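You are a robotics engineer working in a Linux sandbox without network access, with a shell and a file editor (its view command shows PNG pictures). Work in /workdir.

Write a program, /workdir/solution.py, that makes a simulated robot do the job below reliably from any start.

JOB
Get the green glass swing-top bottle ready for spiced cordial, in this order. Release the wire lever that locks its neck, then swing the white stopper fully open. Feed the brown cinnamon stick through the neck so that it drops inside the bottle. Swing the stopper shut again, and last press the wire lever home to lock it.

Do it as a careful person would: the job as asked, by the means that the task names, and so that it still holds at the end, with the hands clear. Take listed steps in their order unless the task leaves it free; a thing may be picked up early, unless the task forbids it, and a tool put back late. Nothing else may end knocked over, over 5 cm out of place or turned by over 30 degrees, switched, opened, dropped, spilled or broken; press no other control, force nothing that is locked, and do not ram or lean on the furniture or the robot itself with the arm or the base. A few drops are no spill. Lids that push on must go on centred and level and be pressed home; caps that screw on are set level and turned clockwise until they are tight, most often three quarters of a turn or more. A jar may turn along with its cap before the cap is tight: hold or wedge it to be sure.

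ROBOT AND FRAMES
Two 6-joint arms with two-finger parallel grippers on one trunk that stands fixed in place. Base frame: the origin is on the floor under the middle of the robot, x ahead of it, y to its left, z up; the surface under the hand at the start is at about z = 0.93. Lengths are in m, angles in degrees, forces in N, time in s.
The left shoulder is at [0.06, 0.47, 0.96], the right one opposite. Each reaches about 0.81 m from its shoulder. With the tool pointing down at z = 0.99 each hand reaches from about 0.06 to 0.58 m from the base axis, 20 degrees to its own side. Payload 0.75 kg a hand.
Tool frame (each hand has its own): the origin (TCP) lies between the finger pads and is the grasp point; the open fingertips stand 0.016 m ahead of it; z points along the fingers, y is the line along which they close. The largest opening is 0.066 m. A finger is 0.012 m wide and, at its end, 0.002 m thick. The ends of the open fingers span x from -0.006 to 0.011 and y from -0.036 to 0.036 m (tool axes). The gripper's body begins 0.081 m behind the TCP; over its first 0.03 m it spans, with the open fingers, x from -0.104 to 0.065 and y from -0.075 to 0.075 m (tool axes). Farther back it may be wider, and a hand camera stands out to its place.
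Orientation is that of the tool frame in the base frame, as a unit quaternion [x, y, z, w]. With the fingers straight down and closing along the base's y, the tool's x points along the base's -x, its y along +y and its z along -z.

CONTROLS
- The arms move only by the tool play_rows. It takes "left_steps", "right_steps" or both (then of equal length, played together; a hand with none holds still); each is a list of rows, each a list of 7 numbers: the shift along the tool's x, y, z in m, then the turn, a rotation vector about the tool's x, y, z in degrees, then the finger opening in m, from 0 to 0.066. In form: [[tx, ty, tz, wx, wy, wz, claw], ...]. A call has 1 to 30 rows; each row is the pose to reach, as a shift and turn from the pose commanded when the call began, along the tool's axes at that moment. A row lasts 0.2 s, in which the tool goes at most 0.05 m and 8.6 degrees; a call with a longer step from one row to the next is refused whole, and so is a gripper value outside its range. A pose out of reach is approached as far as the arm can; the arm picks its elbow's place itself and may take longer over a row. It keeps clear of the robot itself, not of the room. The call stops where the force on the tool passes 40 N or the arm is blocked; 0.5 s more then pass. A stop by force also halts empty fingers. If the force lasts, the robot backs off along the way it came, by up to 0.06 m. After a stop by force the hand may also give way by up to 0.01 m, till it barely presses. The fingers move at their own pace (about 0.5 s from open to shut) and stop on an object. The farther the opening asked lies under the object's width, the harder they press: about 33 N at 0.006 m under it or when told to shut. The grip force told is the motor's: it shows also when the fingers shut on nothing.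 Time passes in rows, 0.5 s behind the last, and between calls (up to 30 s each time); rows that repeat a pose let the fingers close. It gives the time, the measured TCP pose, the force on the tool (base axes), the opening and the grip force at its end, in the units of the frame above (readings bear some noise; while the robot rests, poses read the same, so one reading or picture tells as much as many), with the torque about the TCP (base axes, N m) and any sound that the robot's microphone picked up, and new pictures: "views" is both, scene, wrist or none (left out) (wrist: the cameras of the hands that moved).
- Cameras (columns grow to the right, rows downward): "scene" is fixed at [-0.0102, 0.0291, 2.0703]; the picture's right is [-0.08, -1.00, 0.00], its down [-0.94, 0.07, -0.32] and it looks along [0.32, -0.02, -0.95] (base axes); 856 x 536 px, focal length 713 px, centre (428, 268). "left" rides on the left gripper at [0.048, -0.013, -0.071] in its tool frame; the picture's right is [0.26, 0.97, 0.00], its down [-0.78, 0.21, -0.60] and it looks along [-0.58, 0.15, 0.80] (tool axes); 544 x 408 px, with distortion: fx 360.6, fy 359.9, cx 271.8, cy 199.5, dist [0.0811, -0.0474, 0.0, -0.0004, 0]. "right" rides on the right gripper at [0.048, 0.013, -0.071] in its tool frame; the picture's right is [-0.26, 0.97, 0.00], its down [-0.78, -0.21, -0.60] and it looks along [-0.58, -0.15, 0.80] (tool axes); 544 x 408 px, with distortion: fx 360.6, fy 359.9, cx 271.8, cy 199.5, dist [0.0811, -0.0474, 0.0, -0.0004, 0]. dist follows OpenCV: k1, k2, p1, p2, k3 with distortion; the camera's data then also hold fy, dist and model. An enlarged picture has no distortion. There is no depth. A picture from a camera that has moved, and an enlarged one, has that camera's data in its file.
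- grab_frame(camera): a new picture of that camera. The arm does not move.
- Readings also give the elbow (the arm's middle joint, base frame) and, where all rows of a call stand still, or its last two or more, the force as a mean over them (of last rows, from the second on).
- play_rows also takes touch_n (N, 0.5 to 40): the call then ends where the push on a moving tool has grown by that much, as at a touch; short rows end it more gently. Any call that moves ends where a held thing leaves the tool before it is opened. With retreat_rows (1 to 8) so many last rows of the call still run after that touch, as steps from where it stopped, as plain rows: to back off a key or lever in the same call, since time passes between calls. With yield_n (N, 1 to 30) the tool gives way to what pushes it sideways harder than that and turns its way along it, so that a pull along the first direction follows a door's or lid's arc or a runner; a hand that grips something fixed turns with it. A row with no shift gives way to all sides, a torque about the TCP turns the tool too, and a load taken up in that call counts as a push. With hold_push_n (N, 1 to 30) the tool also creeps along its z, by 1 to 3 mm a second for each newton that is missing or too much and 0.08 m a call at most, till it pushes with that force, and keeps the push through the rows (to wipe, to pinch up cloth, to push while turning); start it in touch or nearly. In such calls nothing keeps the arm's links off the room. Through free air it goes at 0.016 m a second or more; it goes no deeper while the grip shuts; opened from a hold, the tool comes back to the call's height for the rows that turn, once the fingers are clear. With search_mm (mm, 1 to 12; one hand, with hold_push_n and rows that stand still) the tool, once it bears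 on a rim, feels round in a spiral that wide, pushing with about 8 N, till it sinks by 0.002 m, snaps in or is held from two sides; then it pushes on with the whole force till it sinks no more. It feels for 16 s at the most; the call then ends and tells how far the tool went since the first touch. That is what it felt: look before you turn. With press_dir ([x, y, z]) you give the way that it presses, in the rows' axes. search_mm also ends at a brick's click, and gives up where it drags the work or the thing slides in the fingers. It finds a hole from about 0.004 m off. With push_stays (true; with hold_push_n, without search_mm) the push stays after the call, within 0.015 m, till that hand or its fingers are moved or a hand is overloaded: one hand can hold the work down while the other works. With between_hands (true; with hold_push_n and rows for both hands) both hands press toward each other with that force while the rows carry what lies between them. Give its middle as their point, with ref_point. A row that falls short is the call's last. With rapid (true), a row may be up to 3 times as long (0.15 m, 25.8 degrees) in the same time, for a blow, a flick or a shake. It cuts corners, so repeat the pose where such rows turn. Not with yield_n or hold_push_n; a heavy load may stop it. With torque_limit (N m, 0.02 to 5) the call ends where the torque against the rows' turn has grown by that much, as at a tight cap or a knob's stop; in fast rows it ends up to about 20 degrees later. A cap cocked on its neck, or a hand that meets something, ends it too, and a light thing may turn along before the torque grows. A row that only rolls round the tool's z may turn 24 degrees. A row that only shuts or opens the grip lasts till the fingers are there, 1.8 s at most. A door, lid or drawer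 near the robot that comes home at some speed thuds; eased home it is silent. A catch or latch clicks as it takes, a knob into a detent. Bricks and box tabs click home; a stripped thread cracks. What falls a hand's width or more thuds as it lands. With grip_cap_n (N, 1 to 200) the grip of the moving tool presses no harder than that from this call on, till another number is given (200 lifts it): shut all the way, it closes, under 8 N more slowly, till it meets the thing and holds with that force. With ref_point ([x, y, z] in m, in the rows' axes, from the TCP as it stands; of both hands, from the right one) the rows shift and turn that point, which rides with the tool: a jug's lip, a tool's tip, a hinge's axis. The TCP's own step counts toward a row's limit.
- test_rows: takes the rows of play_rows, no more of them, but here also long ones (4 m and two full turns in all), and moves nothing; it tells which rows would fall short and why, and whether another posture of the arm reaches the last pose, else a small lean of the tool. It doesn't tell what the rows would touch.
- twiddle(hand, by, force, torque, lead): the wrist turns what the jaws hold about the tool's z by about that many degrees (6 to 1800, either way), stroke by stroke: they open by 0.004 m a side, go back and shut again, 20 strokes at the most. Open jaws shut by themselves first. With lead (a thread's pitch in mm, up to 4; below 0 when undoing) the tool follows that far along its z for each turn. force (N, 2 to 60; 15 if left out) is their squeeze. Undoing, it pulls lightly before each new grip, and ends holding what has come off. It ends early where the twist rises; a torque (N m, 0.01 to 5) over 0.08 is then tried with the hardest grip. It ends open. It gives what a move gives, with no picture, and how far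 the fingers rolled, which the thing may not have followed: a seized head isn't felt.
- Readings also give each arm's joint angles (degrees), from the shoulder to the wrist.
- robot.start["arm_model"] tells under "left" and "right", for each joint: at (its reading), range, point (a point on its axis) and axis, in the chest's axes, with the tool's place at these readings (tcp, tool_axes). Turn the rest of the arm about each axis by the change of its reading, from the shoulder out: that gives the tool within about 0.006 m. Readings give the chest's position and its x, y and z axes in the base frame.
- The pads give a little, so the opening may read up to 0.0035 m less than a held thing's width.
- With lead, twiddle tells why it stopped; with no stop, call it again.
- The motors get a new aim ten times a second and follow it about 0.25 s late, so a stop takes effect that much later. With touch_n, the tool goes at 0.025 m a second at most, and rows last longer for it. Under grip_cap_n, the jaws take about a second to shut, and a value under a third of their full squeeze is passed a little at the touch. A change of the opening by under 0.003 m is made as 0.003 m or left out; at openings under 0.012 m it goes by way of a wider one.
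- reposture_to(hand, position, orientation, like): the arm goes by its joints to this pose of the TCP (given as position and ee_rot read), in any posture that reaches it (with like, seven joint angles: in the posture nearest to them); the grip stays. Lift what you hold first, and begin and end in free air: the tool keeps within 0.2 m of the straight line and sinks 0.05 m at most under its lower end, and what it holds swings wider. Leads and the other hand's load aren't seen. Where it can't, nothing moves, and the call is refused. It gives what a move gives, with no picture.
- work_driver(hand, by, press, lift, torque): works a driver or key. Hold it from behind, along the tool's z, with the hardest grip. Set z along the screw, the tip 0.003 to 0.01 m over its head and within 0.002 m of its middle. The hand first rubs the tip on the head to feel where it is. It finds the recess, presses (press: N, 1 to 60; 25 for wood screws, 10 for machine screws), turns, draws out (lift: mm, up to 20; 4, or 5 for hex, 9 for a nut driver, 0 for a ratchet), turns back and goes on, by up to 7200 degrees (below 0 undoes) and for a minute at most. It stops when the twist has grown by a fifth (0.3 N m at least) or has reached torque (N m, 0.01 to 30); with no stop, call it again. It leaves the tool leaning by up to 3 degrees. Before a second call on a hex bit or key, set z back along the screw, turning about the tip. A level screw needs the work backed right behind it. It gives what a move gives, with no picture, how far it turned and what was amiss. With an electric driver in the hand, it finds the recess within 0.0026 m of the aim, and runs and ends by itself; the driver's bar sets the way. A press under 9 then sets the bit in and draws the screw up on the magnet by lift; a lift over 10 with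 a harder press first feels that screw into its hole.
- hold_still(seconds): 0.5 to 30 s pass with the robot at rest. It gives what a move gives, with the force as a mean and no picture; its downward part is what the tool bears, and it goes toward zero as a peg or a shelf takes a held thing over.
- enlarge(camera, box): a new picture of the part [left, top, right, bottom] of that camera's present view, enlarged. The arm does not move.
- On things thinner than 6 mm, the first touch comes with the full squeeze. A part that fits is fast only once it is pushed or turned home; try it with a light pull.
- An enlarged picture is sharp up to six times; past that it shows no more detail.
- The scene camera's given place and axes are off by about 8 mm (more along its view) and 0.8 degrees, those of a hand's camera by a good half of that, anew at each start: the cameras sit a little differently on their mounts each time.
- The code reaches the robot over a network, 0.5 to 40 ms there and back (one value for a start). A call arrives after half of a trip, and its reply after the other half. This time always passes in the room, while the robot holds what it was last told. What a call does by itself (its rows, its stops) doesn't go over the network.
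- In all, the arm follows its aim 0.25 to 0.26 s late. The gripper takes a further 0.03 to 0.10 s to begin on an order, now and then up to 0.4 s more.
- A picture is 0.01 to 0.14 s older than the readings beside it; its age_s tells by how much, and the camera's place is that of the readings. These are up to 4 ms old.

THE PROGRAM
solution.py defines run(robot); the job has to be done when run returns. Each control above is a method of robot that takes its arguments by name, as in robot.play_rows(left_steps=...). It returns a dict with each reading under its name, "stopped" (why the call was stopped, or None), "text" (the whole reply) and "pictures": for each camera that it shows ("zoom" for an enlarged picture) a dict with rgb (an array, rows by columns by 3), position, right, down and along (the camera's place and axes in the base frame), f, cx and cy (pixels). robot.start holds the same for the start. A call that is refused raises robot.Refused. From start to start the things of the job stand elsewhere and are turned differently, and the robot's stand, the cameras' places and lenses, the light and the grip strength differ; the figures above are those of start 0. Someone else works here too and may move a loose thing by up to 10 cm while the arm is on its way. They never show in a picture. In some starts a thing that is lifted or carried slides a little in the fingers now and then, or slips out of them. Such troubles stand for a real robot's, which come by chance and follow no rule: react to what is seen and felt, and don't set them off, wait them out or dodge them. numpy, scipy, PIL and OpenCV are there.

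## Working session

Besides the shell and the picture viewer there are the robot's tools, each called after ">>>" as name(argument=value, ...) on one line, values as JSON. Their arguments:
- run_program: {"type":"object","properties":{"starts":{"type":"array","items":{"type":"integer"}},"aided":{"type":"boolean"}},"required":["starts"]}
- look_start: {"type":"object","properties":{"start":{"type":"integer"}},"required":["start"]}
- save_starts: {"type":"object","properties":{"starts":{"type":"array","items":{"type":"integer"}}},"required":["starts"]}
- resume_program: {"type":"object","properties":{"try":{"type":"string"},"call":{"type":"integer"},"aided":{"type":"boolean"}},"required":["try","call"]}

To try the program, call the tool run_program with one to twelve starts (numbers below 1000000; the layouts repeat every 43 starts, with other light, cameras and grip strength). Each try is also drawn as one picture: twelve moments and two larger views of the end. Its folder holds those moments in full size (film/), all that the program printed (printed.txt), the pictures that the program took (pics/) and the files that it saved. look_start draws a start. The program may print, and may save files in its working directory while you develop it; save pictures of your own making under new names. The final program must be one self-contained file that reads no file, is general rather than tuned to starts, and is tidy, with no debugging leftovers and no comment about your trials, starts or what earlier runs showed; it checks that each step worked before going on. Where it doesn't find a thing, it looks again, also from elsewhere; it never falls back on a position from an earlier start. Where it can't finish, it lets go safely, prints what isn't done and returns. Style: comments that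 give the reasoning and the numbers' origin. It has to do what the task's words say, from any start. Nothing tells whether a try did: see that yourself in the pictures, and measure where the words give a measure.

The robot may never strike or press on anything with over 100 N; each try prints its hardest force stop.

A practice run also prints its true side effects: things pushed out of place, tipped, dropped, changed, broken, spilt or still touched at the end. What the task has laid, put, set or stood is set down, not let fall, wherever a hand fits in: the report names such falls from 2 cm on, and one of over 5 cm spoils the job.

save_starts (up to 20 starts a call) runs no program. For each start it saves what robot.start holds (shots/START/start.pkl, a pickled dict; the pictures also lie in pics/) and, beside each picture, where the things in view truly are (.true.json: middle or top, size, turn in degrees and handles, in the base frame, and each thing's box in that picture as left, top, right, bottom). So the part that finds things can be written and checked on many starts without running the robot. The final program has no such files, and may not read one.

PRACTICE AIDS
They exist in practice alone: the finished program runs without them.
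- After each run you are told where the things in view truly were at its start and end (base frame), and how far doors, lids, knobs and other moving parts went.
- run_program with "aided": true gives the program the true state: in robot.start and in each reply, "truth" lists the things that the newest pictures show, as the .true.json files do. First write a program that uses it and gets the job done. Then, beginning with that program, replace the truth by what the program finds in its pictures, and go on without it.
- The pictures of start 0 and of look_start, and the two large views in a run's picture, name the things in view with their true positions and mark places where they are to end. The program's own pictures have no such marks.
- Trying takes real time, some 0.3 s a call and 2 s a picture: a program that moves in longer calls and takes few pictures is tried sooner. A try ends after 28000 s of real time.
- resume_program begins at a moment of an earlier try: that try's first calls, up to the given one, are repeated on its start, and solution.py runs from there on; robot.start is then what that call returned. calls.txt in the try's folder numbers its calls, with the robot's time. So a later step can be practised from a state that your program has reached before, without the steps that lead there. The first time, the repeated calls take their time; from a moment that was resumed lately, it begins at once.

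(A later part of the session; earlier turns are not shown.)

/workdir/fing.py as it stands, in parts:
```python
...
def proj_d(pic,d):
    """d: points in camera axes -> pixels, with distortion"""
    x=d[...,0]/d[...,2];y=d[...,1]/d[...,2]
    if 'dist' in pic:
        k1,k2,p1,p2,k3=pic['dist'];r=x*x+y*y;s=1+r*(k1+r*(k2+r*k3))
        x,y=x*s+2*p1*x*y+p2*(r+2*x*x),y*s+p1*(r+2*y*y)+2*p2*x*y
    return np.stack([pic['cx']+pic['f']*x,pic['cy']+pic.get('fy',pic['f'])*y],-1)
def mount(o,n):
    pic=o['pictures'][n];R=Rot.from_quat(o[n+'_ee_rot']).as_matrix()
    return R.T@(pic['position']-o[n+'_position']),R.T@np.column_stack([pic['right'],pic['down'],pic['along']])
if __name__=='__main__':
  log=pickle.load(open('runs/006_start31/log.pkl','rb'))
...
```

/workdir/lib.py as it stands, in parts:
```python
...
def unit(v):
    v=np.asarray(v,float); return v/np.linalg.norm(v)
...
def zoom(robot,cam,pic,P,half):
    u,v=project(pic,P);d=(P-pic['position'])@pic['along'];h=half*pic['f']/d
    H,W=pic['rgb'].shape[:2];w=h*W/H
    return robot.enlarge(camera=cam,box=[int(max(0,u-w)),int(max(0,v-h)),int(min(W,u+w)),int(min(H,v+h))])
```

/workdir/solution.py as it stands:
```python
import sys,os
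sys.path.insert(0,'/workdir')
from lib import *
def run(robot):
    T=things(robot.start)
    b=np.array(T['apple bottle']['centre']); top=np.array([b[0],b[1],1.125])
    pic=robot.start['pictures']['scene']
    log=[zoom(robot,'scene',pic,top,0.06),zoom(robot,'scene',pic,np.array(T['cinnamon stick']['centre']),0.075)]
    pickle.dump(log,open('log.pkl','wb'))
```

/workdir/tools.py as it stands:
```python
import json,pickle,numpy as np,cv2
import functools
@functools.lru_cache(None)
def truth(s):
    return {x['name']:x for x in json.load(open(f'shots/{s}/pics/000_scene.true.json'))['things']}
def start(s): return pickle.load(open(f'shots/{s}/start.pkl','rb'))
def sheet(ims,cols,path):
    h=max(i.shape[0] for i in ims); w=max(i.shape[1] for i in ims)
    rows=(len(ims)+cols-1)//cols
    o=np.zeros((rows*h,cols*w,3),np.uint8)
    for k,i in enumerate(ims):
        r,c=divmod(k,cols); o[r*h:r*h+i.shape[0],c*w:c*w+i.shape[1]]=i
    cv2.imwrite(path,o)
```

```bash
cd /workdir; cat > fing2.py <<'E'
from fing import *
def nominal(n):
    s=1 if n=='right' else -1
    r=unit([-0.2565*s,0.9665,0]);a=unit([-0.5765,-0.153*s,0.8025]);r=unit(r-a*(r@a));return np.array([0.048,0.0125*s,-0.071]),np.column_stack([r,np.cross(a,r),a])
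def outline(m,gap,n=14):
    m=np.asarray(m)/1000
    P0=np.array([m[0],m[1],0.016]);P1=np.array([-m[2],0,m[3]]);Q0=np.array([m[4],m[5],-0.01]);Q1=np.array([m[6],m[7],-0.01])
    pts=[];dirs=[]
    for s in (-1,1):
        for A,B,t,sg in ((P0,Q0,np.linspace(0.08,1,n),1),(P0,P1,np.linspace(0.2,0.8,n//2),-1),(P1,Q1,np.linspace(0.08,1,n),-1)):
            pts.append((A+(B-A)*t[:,None]+[0,gap/2,0])*[1,s,1]);dirs.append(np.tile(unit(B-A)*[1,s,1]*s*sg,(len(t),1)))
    return np.vstack(pts),np.vstack(dirs)
def normals(pic,P,D,c,M):
    u=proj_d(pic,(P-c)@M);t=proj_d(pic,(P+D*1e-4-c)@M)-u;t/=np.linalg.norm(t,axis=1)[:,None]
    return u,np.stack([t[:,1],-t[:,0]],1)
def samp(g,u): return map_coordinates(g,[u[...,1],u[...,0]],order=1,mode='nearest')
def edges(g,u,n,L):
    s=np.arange(-L,L+0.01,0.25);q=u[:,None]+n[:,None]*s[None,:,None]
    d=samp(g,q+n[:,None])-samp(g,q-n[:,None]);i=d.argmax(1);return u+n*s[i][:,None],d.max(1)
def calib(pic,name,gap,m):
    c0,M=nominal(name);P,D=outline(m,gap);gray=pic['rgb'].astype(np.float32).max(2)
    g=np.log(cv2.GaussianBlur(gray,(0,0),1.5)+10)
    u,n=normals(pic,P,D,c0,M)
    a=np.arange(-12,12.1,1)/1000;G=np.stack(np.meshgrid(a,a,a[::2]),-1).reshape(-1,3)@M.T
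    U=proj_d(pic,(P[None]-c0-G[:,None])@M)
    sc=np.clip(samp(g,U+3*n)-samp(g,U-3*n),-0.5,0.5).mean(1);c=c0+G[sc.argmax()]
    g=cv2.GaussianBlur(gray,(0,0),0.8)
    for L in (6,3):
        u,n=normals(pic,P,D,c,M);e,w=edges(g,u,n,L);w=np.clip(w/15,0,1)
        o=least_squares(lambda x:w*((proj_d(pic,(P-x/1000)@M)-e)*n).sum(1),c*1000,loss='cauchy',f_scale=0.7);c=o.x/1000
    return c,e,n,w,sc.max(),np.mean((np.abs(o.fun)<1.2)&(w>0.5))
if __name__=='__main__':
    m=np.array([4.8,0.3,4.8,15.9,10.4,11.6,-15.2,2.8]);S=[(start(s),n) for s in range(0,60,2) for n in('left','right')]
    for it in range(3):
        out=[calib(o['pictures'][n],n,0.066,m) for o,n in S]
        dc=np.array([r[0]-nominal(n)[0] for r,(o,n) in zip(out,S)])*1000
        print(dc.mean(0),dc.std(0),np.abs(dc).max(0),np.sort([r[4] for r in out])[:6],np.sort([r[5] for r in out])[:6])
        def res(x):
            P,_=outline(x[:8],0.066);r=[]
            for i,((o,n),(c,e,nn,w,_,q)) in enumerate(zip(S,out)):
                c0,M=nominal(n);d=x[8+3*i:11+3*i]
                r+=[w*((proj_d(o['pictures'][n],(P-c0-d/1000)@M)-e)*nn).sum(1),d/8]
            return np.concatenate(r)
        o=least_squares(res,np.r_[m,dc.ravel()],loss='soft_l1',f_scale=0.7,max_nfev=6);m=o.x[:8];print(m,np.median(np.abs(o.fun)))
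E
time python3 fing2.py
```

```text
[-3.0882 -0.286  -0.9708] [3.8522 2.7859 5.4003] [12.8517  7.0486 12.5605] [0.3385 0.3395 0.4313 0.4338 0.4393 0.4403] [0.6143 0.7    0.7    0.7143 0.7143 0.7286]
[  7.8865   0.3794   2.23    15.1308  12.4792  13.6836 -11.4565   2.5754] 0.2908390015754203
[-0.0956 -0.3009 -1.2765] [3.8851 2.7843 5.3703] [10.3116  7.068  12.7648] [0.4255 0.4317 0.4344 0.4403 0.4419 0.4419] [0.6429 0.6714 0.6714 0.7    0.7    0.7143]
[  7.8853   0.359    2.2186  15.054   12.4737  13.5905 -11.431    2.5575] 0.2836116503846267
[-0.1063 -0.302  -1.3236] [3.8819 2.7852 5.3629] [10.3323  7.0719 12.7952] [0.4258 0.432  0.4335 0.4403 0.4419 0.4419] [0.6429 0.6714 0.6714 0.7    0.7    0.7   ]
[  7.8823   0.3633   2.2151  15.06    12.4756  13.5784 -11.4478   2.5673] 0.2822934599296725
real	0m32.409s
user	0m35.146s
sys	0m1.440s
```

```bash
cd /workdir; python3 -c "
from fing2 import *
m=[7.88,0.36,2.22,15.06,12.48,13.58,-11.45,2.57]
R=[]
for s in range(0,60,3):
  for n in ('left','right'):
    o=start(s);r=calib(o['pictures'][n],n,0.066,m);R.append((r[5],s,n,r,o))
R.sort(key=lambda x:x[0]);ims=[];print([round(r[0],2) for r in R])
for q,s,n,r,o in R[:4]+R[-2:]:
    pic=o['pictures'][n];im=(255*(pic['rgb']/255.)**0.6).astype(np.uint8)[:,:,::-1].copy();P,D=outline(m,0.066);u,nn=normals(pic,P,D,r[0],nominal(n)[1])
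    for a,e in zip(u,r[1]): cv2.circle(im,tuple(np.round(a).astype(int)),1,(0,255,0) if np.linalg.norm(a-e)<1.2 else (0,0,255),-1)
    ims.append(im[40:330])
sheet(ims,3,'tmp/a.png')
"
```

```text
[np.float64(0.67), np.float64(0.67), np.float64(0.69), np.float64(0.69), np.float64(0.71), np.float64(0.73), np.float64(0.73), np.float64(0.76), np.float64(0.76), np.float64(0.77), np.float64(0.79), np.float64(0.84), np.float64(0.89), np.float64(0.89), np.float64(0.89), np.float64(0.9), np.float64(0.91), np.float64(0.93), np.float64(0.93), np.float64(0.94), np.float64(0.94), np.float64(0.94), np.float64(0.94), np.float64(0.94), np.float64(0.96), np.float64(0.96), np.float64(0.96), np.float64(0.96), np.float64(0.97), np.float64(0.97), np.float64(0.97), np.float64(0.99), np.float64(0.99), np.float64(0.99), np.float64(0.99), np.float64(0.99), np.float64(0.99), np.float64(0.99), np.float64(1.0), np.float64(1.0)]
```

View /workdir/tmp/a.png

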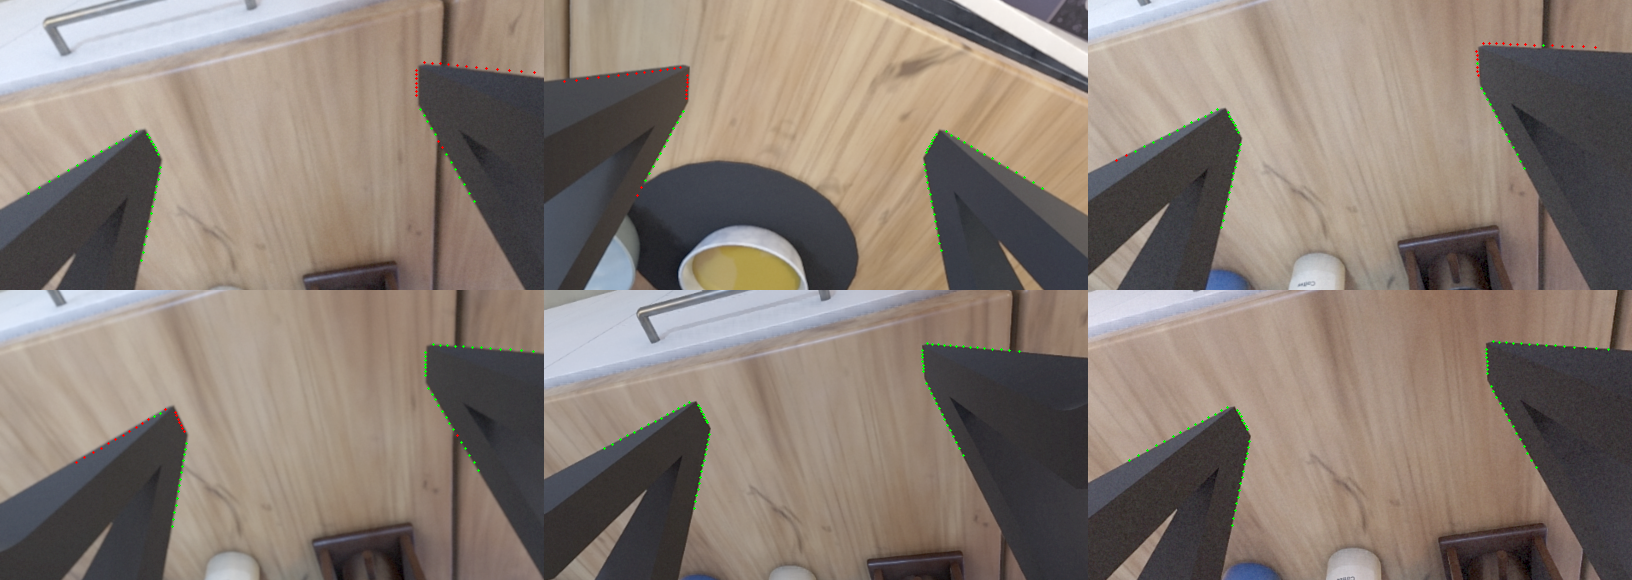

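```bash
cd /workdir
cat > core.py <<'E'
import cv2
import numpy as np
from scipy.ndimage import map_coordinates
from scipy.optimize import least_squares
from scipy.spatial.transform import Rotation

MM = 0.001
UP = np.array([0.0, 0.0, 1.0])
COUNTER_Z = 0.93
FULL_GAP = 0.066
RING_Z = COUNTER_Z + 0.2065
RING_R, RING_TUBE = 12.3 * MM, 0.8 * MM
CAP_R, CAP_H = 11.3 * MM, 13.0 * MM
NECK_R = 13.5 * MM
LEVER_WIRE = np.array([[0, 15.5, -17.3], [14.4, 15.3, -26.2], [27.6, 6.7, -40.9],
                       [27.6, -6.7, -40.9], [14.4, -15.3, -26.2], [0, -15.5, -17.3]]) * MM
BAIL_WIRE = np.array([[-12.1, 16.9, -17.2], [0, 17.1, 9.2], [0, -17.1, 9.2], [-12.1, -16.9, -17.2]]) * MM
LEVER_HINGE = np.array([0, 0, -17.0]) * MM
STOPPER_HINGE = np.array([-17.0, 0, -2.5]) * MM
LEVER_OPEN, STOPPER_OPEN = 60.0, 130.0


class Trouble(Exception):
    """A step that could not be done."""


def unit(v):
    v = np.asarray(v, float)
    return v / np.linalg.norm(v, axis=-1, keepdims=True)


def wrap(angle):
    return (angle + 180.0) % 360.0 - 180.0


def turn(axis, angle):
    return Rotation.from_rotvec(np.asarray(axis, float) * angle, degrees=True).as_matrix()


def heading(v):
    return float(np.degrees(np.arctan2(v[1], v[0])))


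def level(azimuth):
    return np.array([np.cos(np.radians(azimuth)), np.sin(np.radians(azimuth)), 0.0])


def tool_axes(azimuth, pitch, roll=0.0):
    """Fingers toward azimuth, pitched down by pitch; at roll 0 they close level, camera underneath."""
    z = level(azimuth) * np.cos(np.radians(pitch)) - UP * np.sin(np.radians(pitch))
    y = level(azimuth + 90)
    return np.column_stack([np.cross(y, z), y, z]) @ turn(UP, roll)


def swung(points, hinge, angle):
    """Points of the lever or the stopper (bottle axes) once it has opened by angle."""
    return (np.asarray(points) - hinge) @ turn([0, -1, 0], angle).T + hinge


class View:
    """A picture with its camera: axes holds right, down and along as columns."""

    def __init__(self, pic, position=None, axes=None):
        self.rgb = pic["rgb"]
        self.position = np.asarray(pic["position"], float) if position is None else position
        self.axes = np.column_stack([pic["right"], pic["down"], pic["along"]]) if axes is None else axes
        self.f = np.array([pic["f"], pic.get("fy", pic["f"])])
        self.centre = np.array([pic["cx"], pic["cy"]])
        self.dist = pic.get("dist")
        self.size = np.array(self.rgb.shape[1::-1])

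    def pixel(self, d):
        xy = d[..., :2] / np.maximum(d[..., 2:], 1e-3)
        if self.dist is not None:
            r2 = np.minimum((xy ** 2).sum(-1, keepdims=True), 1.5)
            xy = xy * (1 + r2 * (self.dist[0] + r2 * self.dist[1]))
        return self.centre + self.f * xy

    def project(self, points):
        return self.pixel((np.asarray(points) - self.position) @ self.axes)

    def ray(self, uv):
        xy = (np.asarray(uv, float) - self.centre) / self.f
        return np.concatenate([xy, np.ones_like(xy[..., :1])], -1) @ self.axes.T

    def on_level(self, uv, z):
        d = self.ray(uv)
        return self.position + d * ((z - self.position[2]) / d[..., 2:])

    def depth(self, point):
        return float((point - self.position) @ self.axes[:, 2])

    def scale(self, point):
        """Pixels a metre at that point."""
        return self.f[0] / max(self.depth(point), 0.02)

    def inside(self, uv, margin=0):
        return np.all((uv >= margin) & (uv <= self.size - 1 - margin), -1)

    def smooth(self, sigma):
        return cv2.GaussianBlur(self.rgb.astype(np.float32), (0, 0), sigma)


def sample(image, uv):
    if image.ndim == 3:
        return np.stack([sample(image[..., k], uv) for k in range(image.shape[2])], -1)
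    return map_coordinates(image, [uv[..., 1], uv[..., 0]], order=1, mode="nearest")


def across(t):
    t = unit(t)
    return np.stack([t[..., 1], -t[..., 0]], -1)


def redness(rgb):
    return (rgb[..., 0] - np.maximum(rgb[..., 1], rgb[..., 2])) / (rgb[..., 0] + 15)


# ---------------------------------------------------------------- fingers

FINGER_OUTLINE = np.array([[12.5, 13.6, -10.0], [7.9, 0.4, 16.0], [-2.2, 0.0, 15.1], [-11.4, 2.6, -10.0]]) * MM
TIP = np.array([2.8, 0.0, 16.0]) * MM


def nominal_mount(name):
    side = 1 if name == "right" else -1
    along = unit([-0.5765, -0.153 * side, 0.8025])
    right = np.array([-0.2565 * side, 0.9665, 0.0])
    right = unit(right - along * (right @ along))
    return np.array([0.048, 0.0125 * side, -0.071]), np.column_stack([right, np.cross(along, right), along])


def fit_mount(pic, name, gap):
    view = View(pic)
    place, axes = nominal_mount(name)
    points, runs = [], []
    for side in (-1, 1):
        corners = (FINGER_OUTLINE + [0, gap / 2, 0]) * [1, side, 1]
        for a, b, t in zip(corners, corners[1:], (np.linspace(0, .92, 14), np.linspace(.2, .8, 7), np.linspace(.08, 1, 14))):
            points.append(a + (b - a) * t[:, None])
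            runs.append(np.tile(unit(a - b) * side * MM, (len(t), 1)))
    points, runs = np.vstack(points), np.vstack(runs)

    def pixels(x, pts=points):
        return view.pixel((pts - place - x[:3] * MM) @ axes @ turn(x[3:], 1))

    x = np.zeros(6)
    out = across(pixels(x, points + runs) - pixels(x))
    steps = np.arange(-16.0, 16.1)
    shifts = np.stack(np.meshgrid(steps, steps, steps[::2]), -1).reshape(-1, 3) @ axes.T
    uv = view.pixel((points[::2] - place - shifts[:, None] * MM) @ axes)
    light = np.log(view.smooth(1.5).max(2) + 10)
    step = sample(light, uv + 3 * out[::2]) - sample(light, uv - 3 * out[::2])
    x[:3] = shifts[np.clip(step, -0.5, 0.5).mean(1).argmax()]
    light = view.smooth(0.8).max(2)
    for reach in (7, 4, 2.5):
        offs = np.arange(-reach, reach + 0.01, 0.25)
        line = pixels(x)[:, None] + out[:, None] * offs[:, None]
        rise = sample(light, line + out[:, None]) - sample(light, line - out[:, None])
        edge, weight = line[np.arange(len(line)), rise.argmax(1)], np.clip(rise.max(1) / 15, 0, 1)
        fit = least_squares(lambda x: np.r_[weight * ((pixels(x) - edge) * out).sum(1), x[3:] / 0.5],
                            x, loss="soft_l1", f_scale=0.7)
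        x = fit.x
    share = np.mean((np.abs(fit.fun[:-3]) < 1.2) & (weight > 0.5))
    return place + x[:3] * MM, axes @ turn(x[3:], 1), share


# ---------------------------------------------------------------- gasket

def circle(centre, normal, radius, count):
    a = unit(np.cross(normal, [0.8, 0.6, 0.0] if abs(normal[2]) > 0.5 else UP))
    t = np.linspace(0, 2 * np.pi, count, endpoint=False)[:, None]
    return centre + radius * (np.cos(t) * a + np.sin(t) * np.cross(normal, a))


def ring_shows(view, points, centre, normal, seated):
    """Which points of the gasket lie neither behind the cap nor, when seated, behind the neck."""
    path = (points - centre)[:, None] + unit(view.position - points)[:, None] * np.arange(2, 26, 2)[:, None] * MM
    height = path @ normal
    radius = np.linalg.norm(path - height[..., None] * normal, axis=-1)
    hidden = (radius < CAP_R) & (height > -0.5 * MM) & (height < CAP_H)
    if seated:
        hidden |= (radius < CAP_R) & (height < 0)
    return ~hidden.any(1)


def spot_ring(view, red, centre, normal, seated, reach):
    """Slide the gasket's expected picture over the redness; gives the best (score, centre)."""
    shrink = min(1.0, 1500.0 / view.scale(centre))
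    rgb = cv2.resize(view.smooth(0.8), None, fx=shrink, fy=shrink, interpolation=cv2.INTER_AREA)
    red = cv2.GaussianBlur(cv2.resize(np.clip(red, 0.2, 0.55), None, fx=shrink, fy=shrink, interpolation=cv2.INTER_AREA), (0, 0), 0.8)
    best = (-1.0, centre)
    half = 40
    far = view.depth(centre) > 0.5
    for stretch in ((1.0,) if far else (0.82, 0.88, 0.94, 1.0, 1.06, 1.13, 1.2)):
        c = view.position + (centre - view.position) * stretch
        points = circle(c, normal, RING_R, 120)
        points = points[ring_shows(view, points, c, normal, seated)]
        uv = np.round((view.project(points) - view.project(c)) * shrink + half).astype(int).clip(0, 2 * half)
        line = np.zeros((2 * half + 1,) * 2, np.float32)
        line[uv[:, 1], uv[:, 0]] = 1
        gap = cv2.distanceTransform((line == 0).astype(np.uint8), cv2.DIST_L2, 3)
        beside = ((gap > 3) & (gap < 5.5)).astype(np.float32)
        score = cv2.filter2D(red, -1, line / line.sum() - beside / beside.sum(), borderType=cv2.BORDER_REPLICATE)
        v, u = np.indices(score.shape)
        at = (np.stack([u, v], -1) + 0.5) / shrink - 0.5
        score[np.linalg.norm(at - view.project(centre), axis=-1) > reach * view.scale(centre)] = -1
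        if score.max() > best[0]:
            best = (float(score.max()), view.position + view.ray(at.reshape(-1, 2)[score.argmax()]) * view.depth(c))
    return best


def fit_ring(view, centre, normal, seated=True, reach=0.03, lean=6.0):
    red = redness(view.smooth(0.7))
    score, centre = spot_ring(view, red, centre, normal, seated, reach)
    if score < 0.07:
        return None
    px = view.scale(centre) * MM
    sides = circle(np.zeros(3), normal, 1.0, 4)[:2]
    rays = circle(np.zeros(3), UP, 1.0, 36)[:, :2]
    c0 = centre
    far = view.depth(centre) > 0.5

    def pose(x):
        return c0 + view.axes @ x[:3] * MM, turn(x[3:] @ sides, 1) @ normal

    x = np.zeros(5)
    pixels = np.argwhere(red > 0.3)[:, ::-1].astype(float)
    for band in (3.5, 2.0, 1.6):
        c, n = pose(x)
        points = circle(c, n, RING_R, 180)
        shows = ring_shows(view, points, c, n, seated)
        uv = view.project(points)
        drawn = np.ones(red.shape, np.uint8)
        at = np.round(uv[shows & view.inside(uv)]).astype(int)
        drawn[at[:, 1], at[:, 0]] = 0
        near = cv2.distanceTransform(drawn, cv2.DIST_L2, 3) < band * px
        if near.sum() < 50:
            return None
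        pixels = np.argwhere(near & (red > max(0.3, 0.68 * np.percentile(red[near], 90))))[:, ::-1].astype(float)
        if len(pixels) < 12 * px ** 2:
            return None
        extent = np.sort(pixels @ rays.T, 0)[-3] + 0.5
        some = pixels[np.linspace(0, len(pixels) - 1, 160).astype(int)]
        outer = (uv @ rays.T).argmax(0)
        both_ways = shows[outer] & np.roll(shows, 5)[outer] & np.roll(shows, -5)[outer]

        def misfit(x):
            uv = view.project(circle(*pose(x), RING_R, 180))
            line = uv[shows]
            normals = across(np.roll(uv, -1, 0) - np.roll(uv, 1, 0))[shows]
            k = ((some[:, None] - line) ** 2).sum(-1).argmin(1)
            beside = ((some - line[k]) * normals[k]).sum(1) / px
            beyond = (extent - (uv @ rays.T).max(0)) / px - RING_TUBE / MM
            beyond = np.where(both_ways, beyond, np.maximum(beyond, 0))
            return np.r_[beside, 2.5 * beyond, x[2] / (8 if far else 30), x[3:] / lean]

        x = least_squares(misfit, x, loss="soft_l1", f_scale=0.6, x_scale=[1, 1, 5, 3, 3], max_nfev=20).x
    c, n = pose(x)
    points = circle(c, n, RING_R, 90)
    cover = np.mean(sample(red, view.project(points[ring_shows(view, points, c, n, seated)])) > 0.3)
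    return c, n, cover, score


# ---------------------------------------------------------------- wires

def wire_points(corners, spacing=1.5 * MM):
    points, runs = [], []
    for a, b in zip(corners, corners[1:]):
        count = int(np.linalg.norm(b - a) / spacing)
        points.append(a + (b - a) * ((np.arange(count) + 0.5) / count)[:, None])
        runs.append(np.tile(unit(b - a) * MM, (count, 1)))
    return np.vstack(points), np.vstack(runs)


def wire_score(view, colour, corners, origin, axes):
    """How much a wire along these corners (bottle axes) stands out from both its sides."""
    points, runs = wire_points(corners)
    world = origin + points @ axes.T
    uv = view.project(world)
    side = across(view.project(world + runs @ axes.T) - uv) * view.scale(origin) * MM
    on = sample(colour, uv)
    left = np.abs(on - sample(colour, uv + 1.8 * side)).sum(-1)
    right = np.abs(on - sample(colour, uv - 1.8 * side)).sum(-1)
    return float(np.mean(np.minimum(np.minimum(left, right), 0.6) * view.inside(uv)))


def log_colour(view, point):
    return np.log(view.smooth(max(0.8, 0.35 * MM * view.scale(point))) + 15)


def upright(normal):
    """The least turn that takes straight up to this direction."""
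    return Rotation.align_vectors([normal], [UP])[0].as_matrix()


def fit_facing(view, origin, normal, azimuths, lever=0.0):
    colour = log_colour(view, origin)
    scores = []
    for azimuth in azimuths:
        axes = upright(normal) @ turn(UP, azimuth)
        scores.append(wire_score(view, colour, swung(LEVER_WIRE, LEVER_HINGE, lever), origin, axes)
                      + 0.7 * wire_score(view, colour, BAIL_WIRE, origin, axes))
    return np.array(scores)
E
cat > dbg.py <<'E'
from core import *
import core
from tools import *
np.set_printoptions(precision=4, suppress=True, linewidth=160)
def load(path):
    d=json.load(open(path+'.json')); d={k:(np.array(v) if isinstance(v,list) else v) for k,v in d.items()}; d['rgb']=cv2.imread(path+'.png')[:,:,::-1].copy(); return d
def dots(im,uv,col=(0,255,0)):
    for p in np.reshape(uv,(-1,2)):
        if np.all(np.abs(p)<5000): cv2.circle(im,tuple(np.round(p).astype(int)),1,col,-1)
def overlay(view,c,axes,lever=0,stop=0):
    im=view.rgb[:,:,::-1].copy()
    W=lambda P:view.project(c+P@axes.T)
    dots(im,W(swung(circle(np.zeros(3),UP,RING_R,24),STOPPER_HINGE,stop)))
    dots(im,W(wire_points(swung(LEVER_WIRE,LEVER_HINGE,lever),0.003)[0]),(0,255,255))
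    dots(im,W(wire_points(swung(BAIL_WIRE,STOPPER_HINGE,stop),0.003)[0]),(255,0,255))
    return im
E
cat > t1.py <<'E'
from dbg import *
import time
ims=[]
L=[(f'runs/005_start0/pics/{k}_zoom',0) for k in ('002','004','007','009')]
import glob
L+=[(f[:-4],31) for f in sorted(glob.glob('runs/006_start31/pics/*zoom.png'))[4:10:2]]
L+=[(f'runs/007_start{s}/pics/001_zoom',s) for s in (1,4,9,14,17,23,36,39)]
for p,s in L:
    v=View(load(p));t=truth(s)['apple bottle'];c0=np.array([*t['centre'][:2],RING_Z]);t0=time.time()
    far=v.depth(c0)>0.5
    r=fit_ring(v,c0,UP,reach=0.04,lean=0.5 if far else 6)
    if r is None: print(p,'none');continue
    c,n,cover,sc=r;t1=time.time();az=np.arange(0,360,2.);S=fit_facing(v,c,n,az);a=az[S.argmax()]
    print(s,(c-c0)*1000,np.degrees(n[:2]),round(cover,2),round(sc,2),'yaw err',wrap(a-t['yaw']+90),S.max().round(2),S[np.abs(wrap(az-a))>25].max().round(2),round(t1-t0,2),round(time.time()-t1,2))
    im=overlay(v,c,upright(n)@turn(UP,a))
    if far: u=v.project(c).astype(int);im=im[max(0,u[1]-150):u[1]+150,u[0]-200:u[0]+200]
    else: im=cv2.resize(im,(400,300))
    ims.append(im)
sheet(ims,4,'tmp/a.png')
o=[]
for s in range(0,60,3):
    for n in ('left','right'):
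        c,M,q=fit_mount(start(s)['pictures'][n],n,0.066);o.append([*(c-nominal_mount(n)[0])*1000,*Rotation.from_matrix(nominal_mount(n)[1].T@M).as_rotvec(degrees=True),q])
o=np.array(o);print(o.mean(0),o.std(0),np.sort(o[:,-1])[:8])
E
python3 t1.py
```

```text
0 [11.5387  5.9394  8.8489] [-1.0499 -1.4915] 0.89 0.19 yaw err -7.0 0.83 0.53 0.15 0.11
0 [-5.4768 10.955  21.0212] [-1.3638 -5.5573] 0.89 0.24 yaw err 1.0 0.71 0.56 0.15 0.1
0 [  2.7106 -16.5003   6.0358] [-3.2105  1.6152] 1.0 0.26 yaw err -5.0 0.57 0.5 0.16 0.1
0 [ -2.797  -15.2461  -5.7071] [-1.5232  0.5126] 0.91 0.24 yaw err -1.0 0.81 0.74 0.12 0.1
31 [ 2.7255  4.9753 -9.1009] [0.5016 0.9898] 1.0 0.25 yaw err 3.0 0.73 0.45 0.15 0.11
31 [ 2.2167  4.2627 -8.5306] [0.1548 1.3657] 1.0 0.25 yaw err -1.0 0.56 0.44 0.17 0.1
31 [ 8.2197 21.3114  7.1011] [ 0.8442 -4.8023] 0.84 0.17 yaw err -39.0 0.43 0.41 0.14 0.1
1 [-16.8403  24.4592  -8.5104] [ 0.0002 -0.0093] 0.92 0.14 yaw err 0.0 0.7 0.3 0.12 0.11
4 [-4.0268 -0.5147 -6.0628] [-0.0183  0.0151] 0.95 0.17 yaw err -2.0 0.64 0.36 0.11 0.11
9 [ 6.5391  2.883  -0.8157] [ 0.0027 -0.0141] 0.96 0.18 yaw err 1.0 0.74 0.36 0.1 0.11
14 [15.5613  9.4136 -0.5725] [ 0.0167 -0.0344] 0.91 0.14 yaw err 2.0 0.66 0.28 0.12 0.11
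17 [ 14.8818  -0.6788 -13.4217] [-0.0126 -0.0176] 0.82 0.14 yaw err 0.0 0.58 0.34 0.1 0.11
23 [  4.3764   0.7804 -15.5621] [-0.0139  0.0239] 0.96 0.18 yaw err 0.0 0.82 0.38 0.1 0.1
36 [-1.9974  1.7634  2.4025] [-0.0004 -0.0041] 0.78 0.11 yaw err 1.0 0.79 0.3 0.12 0.11
39 [  1.1694   5.1685 -12.9528] [-0.0032  0.0038] 0.91 0.16 yaw err -1.0 0.73 0.4 0.1 0.11
[-0.1596 -0.3437 -1.5704 -0.1066  0.0325 -0.084   0.9646] [3.4124 3.0326 4.3651 0.2546 0.2054 0.2756 0.0357] [0.8571 0.8857 0.9    0.9    0.9143 0.9286 0.9286 0.9286]
```

View /workdir/tmp/a.png

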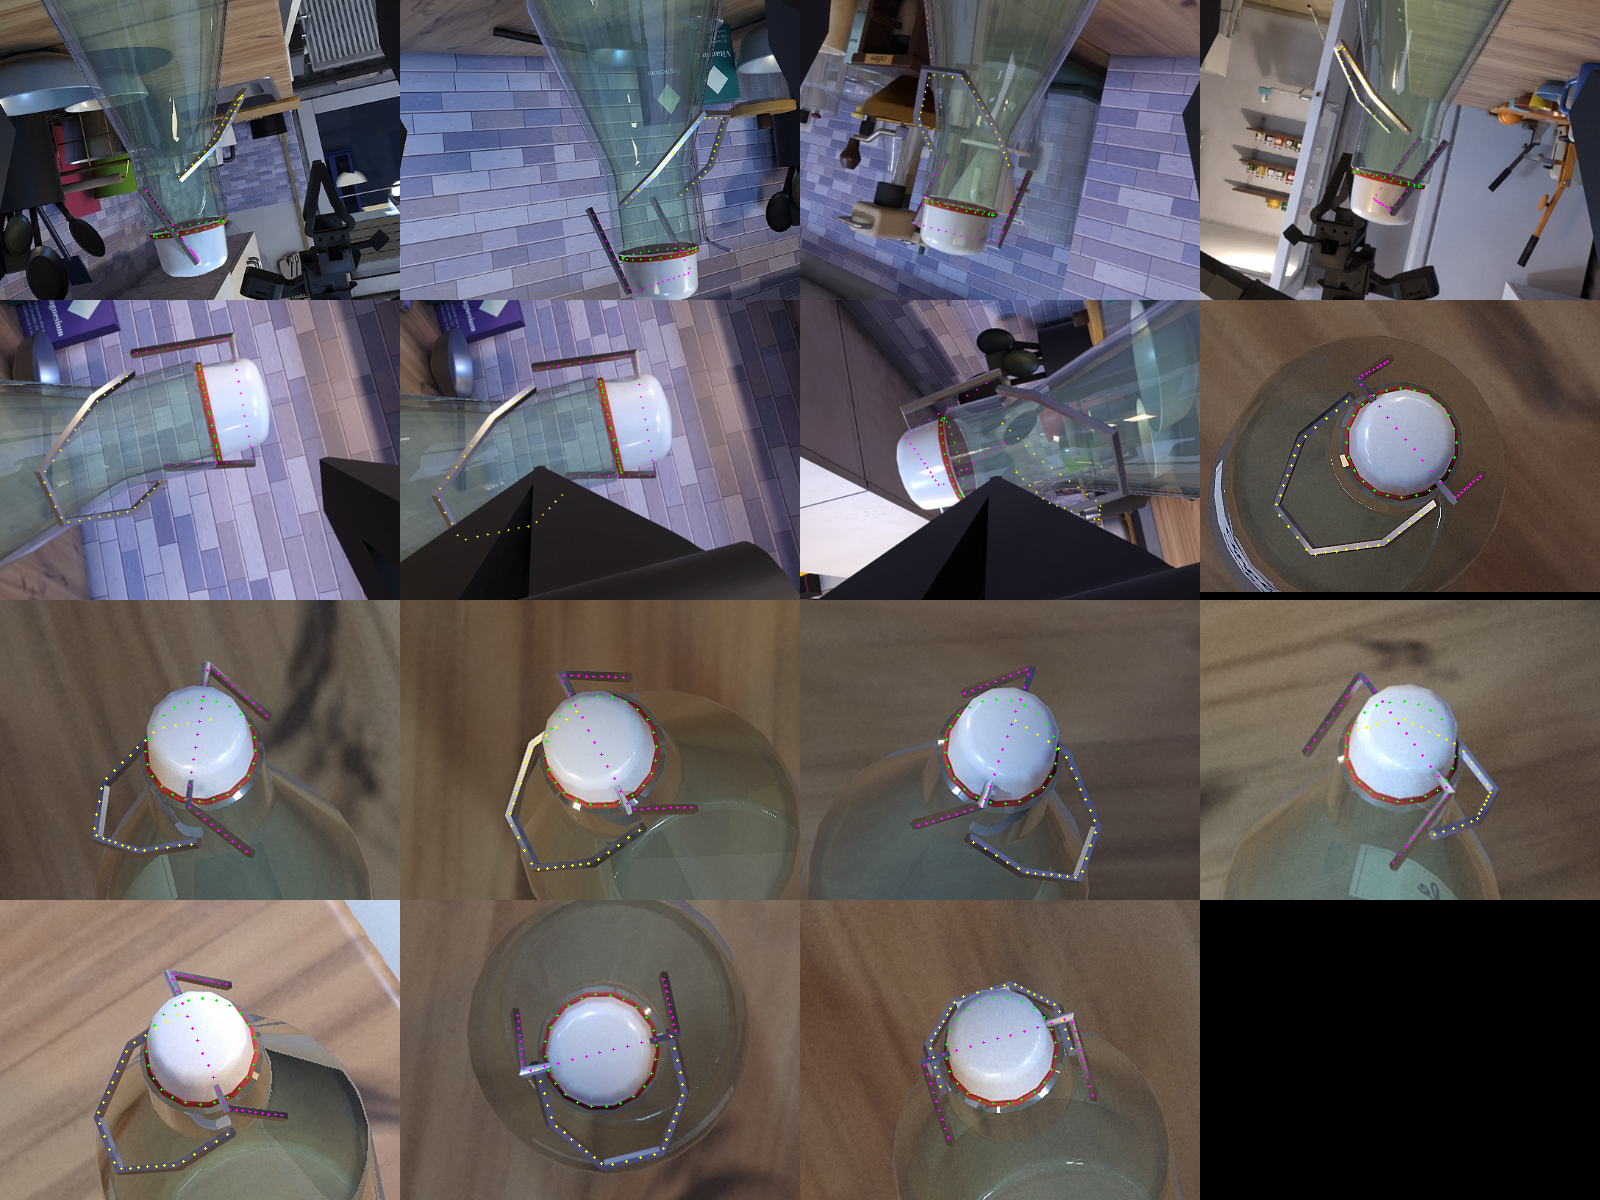

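```bash
cd /workdir; cat >> core.py <<'E'


# ---------------------------------------------------------------- arms

class Hand:
    def __init__(self, robot, name):
        self.robot, self.name = robot, name
        self.read(robot.start)
        self.aim_p, self.aim_R, self.aim_gap = self.p.copy(), self.R.copy(), FULL_GAP
        self.home = (self.p.copy(), self.R.copy())
        self.sag = np.zeros(3)
        self.droop = np.eye(3)
        self.lens = robot.start["pictures"][name]
        self.cam_place, self.cam_axes = nominal_mount(name)
        model = robot.start["arm_model"][name]
        chest = np.array(robot.start["chest position"])
        self.shoulder, elbow, wrist = (chest + model["point"][k] for k in (1, 3, 5))
        self.upper, self.fore = elbow - self.shoulder, wrist - elbow
        self.tool_length = np.linalg.norm(chest + model["tcp"] - wrist)
        self.at, self.limits = np.array(model["at"]), np.array(model["range"])

    def read(self, reply):
        self.reply = reply
        self.p = np.array(reply[self.name + "_position"])
        self.R = Rotation.from_quat(reply[self.name + "_ee_rot"]).as_matrix()
        self.gap = reply[self.name + "_finger_gap"]
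        self.force = np.array(reply[self.name + "_wrist_force"])
        self.joints = np.array(reply[self.name + "_joint angles"])

    def postures(self, p, R):
        """Both elbow-up joint sets for a pose (wrist flipped or not); none if it is out of reach."""
        a, b = np.linalg.norm(self.upper), np.linalg.norm(self.fore)
        w = p - R[:, 2] * self.tool_length - self.shoulder
        d = np.linalg.norm(w)
        if d > a + b - 0.008:
            return []
        rise = lambda v: np.degrees(np.arctan2(v[2], v[0]))
        slope = np.degrees(np.arcsin(w[2] / d))
        upper = slope + np.degrees(np.arccos((a * a + d * d - b * b) / (2 * a * d)))
        fore = slope - np.degrees(np.arccos((b * b + d * d - a * a) / (2 * b * d)))
        wrist = (turn(UP, heading(w)) @ turn([0, -1, 0], fore)).T @ R @ np.array([[0, 0, -1], [0, 1, 0], [1, 0, 0]])
        twist, bend, roll = np.degrees([np.arctan2(wrist[1, 0], -wrist[2, 0]), np.arccos(np.clip(wrist[0, 0], -1, 1)),
                                        np.arctan2(wrist[0, 1], wrist[0, 2])])
        side = 1 if self.name == "right" else -1
        lift = self.at[1] + rise(self.upper) - upper
        elbow = self.at[3] + upper - fore - rise(self.upper) + rise(self.fore)
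        return [np.array([side * heading(w), lift, 0, elbow, wrap(side * twist + flip), sign * bend, wrap(side * roll + flip)])
                for flip, sign in ((0, 1), (180, -1))]

    def play(self, poses, **options):
        for first in range(0, len(poses), 30):
            part = poses[first:first + 30]
            rows = [[float(v) for v in (*self.aim_R.T @ (p - self.aim_p),
                                        *Rotation.from_matrix(self.aim_R.T @ R).as_rotvec(degrees=True), gap)]
                    for p, R, gap in part]
            self.read(self.robot.play_rows(**{self.name + "_steps": rows}, **options))
            self.aim_p, self.aim_R, self.aim_gap = part[-1]
            if self.reply["stopped"]:
                print("STOP", self.reply["stopped"])
                self.aim_p, self.aim_R = self.p + self.sag, self.R.copy()
                break
        return self.reply["stopped"]

    def follow(self, waypoints, gap=None, step=0.035, swing=7.5, rest=1, **options):
        gap = self.aim_gap if gap is None else gap
        poses, p0, R0 = [], self.aim_p, self.aim_R
        for p, R in waypoints:
            p = np.asarray(p, float) + self.sag
            rotvec = Rotation.from_matrix(R0.T @ R).as_rotvec(degrees=True)
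            count = int(np.ceil(max(np.linalg.norm(p - p0) / step, np.linalg.norm(rotvec) / swing, 1e-6)))
            poses += [(p0 + (p - p0) * t, R0 @ turn(rotvec, t), gap) for t in np.arange(1, count + 1) / count]
            p0, R0 = p, R
        return self.play(poses + poses[-1:] * rest, **options)

    def move(self, p=None, R=None, **options):
        return self.follow([(self.aim_p - self.sag if p is None else p, self.aim_R if R is None else R)], **options)

    def settle(self, p, R=None, within=1.2 * MM, **options):
        stopped = self.move(p, R, **options)
        for _ in range(4):
            miss = p - self.p
            if stopped or np.linalg.norm(miss) < within:
                break
            self.sag = np.clip(self.sag + 0.9 * miss, -0.02, 0.02)
            stopped = self.move(p)
            print("   settle", miss * 1000, (p - self.p) * 1000)
        return stopped

    def set_gap(self, gap, **options):
        return self.move(gap=gap, rest=3, **options)

    def calibrate(self, pic):
        place, axes, share = fit_mount(pic, self.name, FULL_GAP)
        if share > 0.75:
            self.cam_place, self.cam_axes = place, axes
        return share

    def view_of(self, pic):
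        R = self.droop @ self.R
        return View(pic, self.p + R @ self.cam_place, R @ self.cam_axes)

    def look(self, point, half):
        return self.view_of(enlarge(self.robot, self.name, self.view_of(self.lens), point, half))

    def pose_for(self, point, R, on=TIP):
        return point - self.droop @ R @ on


def enlarge(robot, camera, view, point, half):
    reach = np.minimum(half * view.scale(point) * view.size / view.size[1], view.size / 2)
    middle = np.clip(view.project(point), reach, view.size - reach)
    box = [int(round(v)) for v in (*(middle - reach), *(middle + reach))]
    reply = robot.enlarge(camera=camera, box=box)
    robot.last_truth = reply.get("truth")
    return reply["pictures"]["zoom"]
E
cat >> dbg.py <<'E'
def things(t):
    if isinstance(t,dict): t=t.get('things',t)
    return {x['name']:x for x in t} if t else {}
def tr(t):
    T=things(t);o=''
    for k,n in (('apple bottle wire lever','lever'),('apple bottle stopper','stopper')):
        if k in T: o+=f" {n}={T[k]['now']}"
    for k in ('apple bottle','cinnamon stick'):
        if k in T: o+=f" {k[-6:]} {T[k]['centre']} yaw {T[k]['yaw']} tilt {T[k]['tilt']}"
    return o
def st(h):
    snd=[l for l in h.reply['text'].split('\n') if 'sound' in l or 'heard' in l or 'click' in l]
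    return f"{h.name} t={h.reply['time']} p={h.p} e={((h.p-h.aim_p)*1000).round(1)} f={h.force} gap={h.gap} q={h.joints} {snd}"
CNT=[0]
def save(im,name):
    CNT[0]+=1;cv2.imwrite(f'v{CNT[0]:02d}_{name}.png',im)
def see(h,c,psi,lever=0,half=0.045,stop=0):
    v=h.look(c-UP*0.012,half);ax=turn(UP,psi)
    r=fit_ring(v,c+ax@swung(np.zeros(3),STOPPER_HINGE,stop),ax@turn([0,-1,0],stop)@UP,seated=stop==0,lean=6 if stop==0 else 20)
    if r is None: print('no ring');save(v.rgb[:,:,::-1],h.name);return c,UP
    c2,n,cover,sc=r
    if stop:
        im=v.rgb[:,:,::-1].copy();dots(im,v.project(circle(c2,n,RING_R,24)));save(im,h.name);print(c2,n);return c2,n
    az=psi+np.arange(-20,21.);S=fit_facing(v,c2,n,az,lever)
    print(h.name,'sees',c2,'d',((c2-c)*1000).round(1),'tilt',np.degrees(n[:2]).round(1),round(cover,2),round(sc,2),'psi',az[S.argmax()],tr(h.robot.last_truth))
    save(overlay(v,c2,upright(n)@turn(UP,az[S.argmax()]),lever),h.name)
    return c2,n
def scene(robot,c,half=0.06):
    v=View(enlarge(robot,'scene',View(robot.start['pictures']['scene']) if 'scene' in robot.start['pictures'] else robot.sc,c,half));save(cv2.resize(v.rgb[:,:,::-1],(544,340)),'scene');print('scene',tr(robot.last_truth));return v
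def show(run,cols=4,first=0,last=None,scale=0.75):
    import glob
    f=sorted(glob.glob(f'runs/{run}*/v*.png'))[first:last];ims=[]
    for x in f:
        im=cv2.resize(cv2.imread(x),None,fx=scale,fy=scale,interpolation=cv2.INTER_AREA);cv2.putText(im,x.split('/')[-1][:-4],(4,16),0,0.55,(0,255,255),2);ims.append(im)
    sheet(ims,cols,'tmp/a.png')
E
cat > solution.py <<'E'
import sys
sys.path.insert(0,'/workdir')
from dbg import *
def run(robot):
    T=things(robot.start['truth']);b=T['apple bottle'];c=np.array([*b['centre'][:2],RING_Z]);psi=wrap(b['yaw']-90)
    L,R=Hand(robot,'left'),Hand(robot,'right')
    for h in (L,R): print(h.calibrate(h.lens),h.cam_place)
    A=tool_axes(-85,0);cl=c
    for d in (0.11,0.06,0.035):
        L.settle(cl-UP*0.07-A[:,2]*d,A);print(st(L))
        cl,n=see(L,cl,psi);L.droop=upright(n).T@L.droop
        cl,n=see(L,cl,psi)
    L.settle(L.pose_for(cl-UP*0.07,A,[0.0028,0,0.004]),step=0.01);print(st(L));see(L,cl,psi)
    L.set_gap(0.0);print(st(L));see(L,cl,psi);scene(robot,c)
    ax=turn(UP,psi);A=tool_axes(psi-90,0,90);cr=c
    low=TIP-[0,0.033,0]
    for y in (0.09,0.035):
        R.settle(R.pose_for(cr+ax@[0.0285,y,-0.047],A,low),A);print(st(R))
        cr,n=see(R,cr,psi);R.droop=upright(n).T@R.droop
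        cr,n=see(R,cr,psi)
    R.settle(R.pose_for(cr+ax@[0.0285,-0.004,-0.047],A,low),step=0.01);print(st(R));see(R,cr,psi);scene(robot,c)
    for x,z in ((0.029,-0.041),(0.031,-0.035),(0.033,-0.028),(0.035,-0.018),(0.035,-0.008)):
        R.move(R.pose_for(cr+ax@[x,-0.004,z],A,low),step=0.003);print(z,st(R));print(st(L) if L.read(R.reply) else L.force);see(R,cr,psi)
    R.move(R.pose_for(cr+ax@[0.04,0.04,-0.016],A,low),step=0.01);see(R,cr,psi,60);scene(robot,c)
    print(R.reply['text'])
E
```

```text
(no output)
```

>>> run_program(starts=[16], aided=true)

```text
start 16: the program ran to its end; ended at 46 s after 56 calls; force stops 0; side effects: swing bottle tipped; swing bottle was pushed out of place; picture: runs/008_start16/film.png
truly, at the start (base frame, m): apple bottle wire lever middle [0.369, 0.012, 1.107], turned to -0.0 degrees (shut 0.0, open 60.0); apple bottle stopper middle [0.385, 0.006, 1.142], turned to -0.0 degrees (shut 0.0, open 130.0); cinnamon stick middle [0.451, -0.047, 0.934], turned 0.0 degrees; apple bottle middle [0.384, 0.006, 1.032], turned -112.0 degrees; pistachio middle [0.676, 0.484, 0.941], turned -33.0 degrees; pistachio middle [0.674, 0.516, 0.941], turned -148.0 degrees; grey bowl middle [0.685, 0.497, 0.962], turned 0.0 degrees; pistachio middle [0.684, 0.469, 0.942], turned 30.0 degrees; pistachio middle [0.686, 0.497, 0.941], turned 92.0 degrees; pistachio middle [0.685, 0.531, 0.943], turned 116.0 degrees; grounds cup middle [0.686, -0.45, 0.967], turned -90.0 degrees; coffee mill middle [0.71, -0.45, 1.011], turned -90.0 degrees; pistachio middle [0.694, 0.483, 0.942], turned 19.0 degrees; pistachio middle [0.693, 0.51, 0.941], turned 145.0 degrees
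truly, at the end (base frame, m): cinnamon stick middle [0.451, -0.047, 0.934], turned 0.0 degrees; drawer unit top drawer middle [0.519, 0.068, 0.762], slid to -0.0 (shut 0.0, open 0.4)
truly, parts that move: apple bottle wire lever turns from 0 (shut) to 60 (open) degrees: -0 at the start, -0 to 0.2 on the way, 0.1 at the end; apple bottle stopper turns from 0 (shut) to 130 (open) degrees: -0 at the start, -0 to -0 on the way, 0 at the end; drawer unit top drawer slides from 0 (shut) to 400 (open) mm: 0 at the start, 0 to 0 on the way, -0 at the end
tle [-2.2336 -2.259   7.2   ] [-2.0336 -2.159   7.3   ]
right t=31.9 p=[ 0.3431 -0.0295  1.1152] e=[  4.2   3.8 -27.3] f=[  2.3   0.6 -12.3] gap=0.0654 q=[ 51.    0.3   0.  116.3 142.9  28.5 -57. ] []
no ring
no ring
   settle [ 4.9761 -0.0988 -4.2   ] [ 5.2761 -2.5988 -6.    ]
   settle [ 5.2761 -2.5988 -6.    ] [ 4.1761 -2.9988 -5.    ]
   settle [ 4.1761 -2.9988 -5.    ] [ 2.8761 -3.3988 -3.3   ]
   settle [ 2.8761 -3.3988 -3.3   ] [ 2.9761 -2.3988 -1.3   ]
right t=37.3 p=[0.3527 0.0069 1.1238] e=[-16.4  12.2  -2.1] f=[-9.4  9.3  4.7] gap=0.066 q=[ 52.1   6.6   0.  108.1 141.7  29.9 -58.7] []
no ring
scene  lever=0.1 stopper=0.0 bottle [0.011, -0.647, 0.032] yaw -80.0 tilt 91  stick [0.451, -0.047, 0.934] yaw 0.0 tilt 0
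-0.041 right t=38.7 p=[0.3535 0.0064 1.1215] e=[-15.2  11.5 -10.4] f=[-10.1   2.1  -4.8] gap=0.066 q=[ 52.    6.7   0.  108.1 140.9  29.4 -58.1] []
[5.3 1.7 3.6]
no ring
-0.035 right t=40.1 p=[0.355  0.0062 1.1191] e=[-11.8  10.6 -18.8] f=[-11.1  -3.4  -9.9] gap=0.066 q=[ 52.    6.6   0.  108.  140.1  28.4 -56.9] []
[4.7 2.8 2.9]
no ring
-0.028 right t=41.4 p=[0.3566 0.0064 1.1186] e=[ -8.3  10.  -26.3] f=[ -9.1  -2.9 -12.8] gap=0.066 q=[ 52.    6.6   0.  107.5 139.   27.1 -55.5] []
[5.9 4.9 4.5]
no ring
-0.018 right t=43.0 p=[0.3571 0.0073 1.1195] e=[ -6.   10.2 -35.4] f=[ -6.6  -2.3 -16.2] gap=0.066 q=[ 52.1   6.5   0.  106.8 137.6  25.6 -53.1] []
[6.6 5.7 4.9]
no ring
-0.008 right t=44.0 p=[0.3573 0.0074 1.1203] e=[ -5.8  10.3 -44.6] f=[ -9.3  -4.5 -16.9] gap=0.066 q=[ 52.2   6.5   0.  106.7 137.4  25.4 -52.8] []
[6.7 4.5 4.9]
no ring
no ring
scene  lever=0.1 stopper=0.0 bottle [0.011, -0.647, 0.032] yaw -80.0 tilt 91  stick [0.451, -0.047, 0.934] yaw 0.0 tilt 0
time: 45.8
left_position: [0.4075, -0.183, 1.1857]
left_ee_rot: [0.48, 0.529, -0.472, 0.517]
left_wrist_force: [-1.3, -8.7, 0.3]
left_ft_torque: [0.01, 0.2, 1.04]
left_finger_gap: 0.0
left_finger_force: 25.9
left_joint angles: [54.1, 56.3, 0.0, 11.6, 55.9, 37.9, -50.0]
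left_elbow: [0.2261, 0.241, 1.0769]
right_position: [0.327, -0.0201, 1.1206]
right_ee_rot: [0.104, 0.72, 0.674, 0.131]
right_wrist_force: [6.5, 36.3, -3.4]
right_ft_torque: [-1.2, -0.1, -0.78]
right_finger_gap: 0.066
right_finger_force: 0.0
right_joint angles: [52.4, -0.2, 0.0, 115.4, 138.2, 28.3, -55.7]
right_elbow: [0.0959, -0.4239, 1.2599]
right joints allow a turn about the tool's z of: [230.0, -120.0]
chest position: [-0.0001, -0.0001, 0.9598]
chest axes: [[1.0, 0.0, 0.0], [0.0, 1.0, 0.0], [0.0, 0.0, 1.0]]
```

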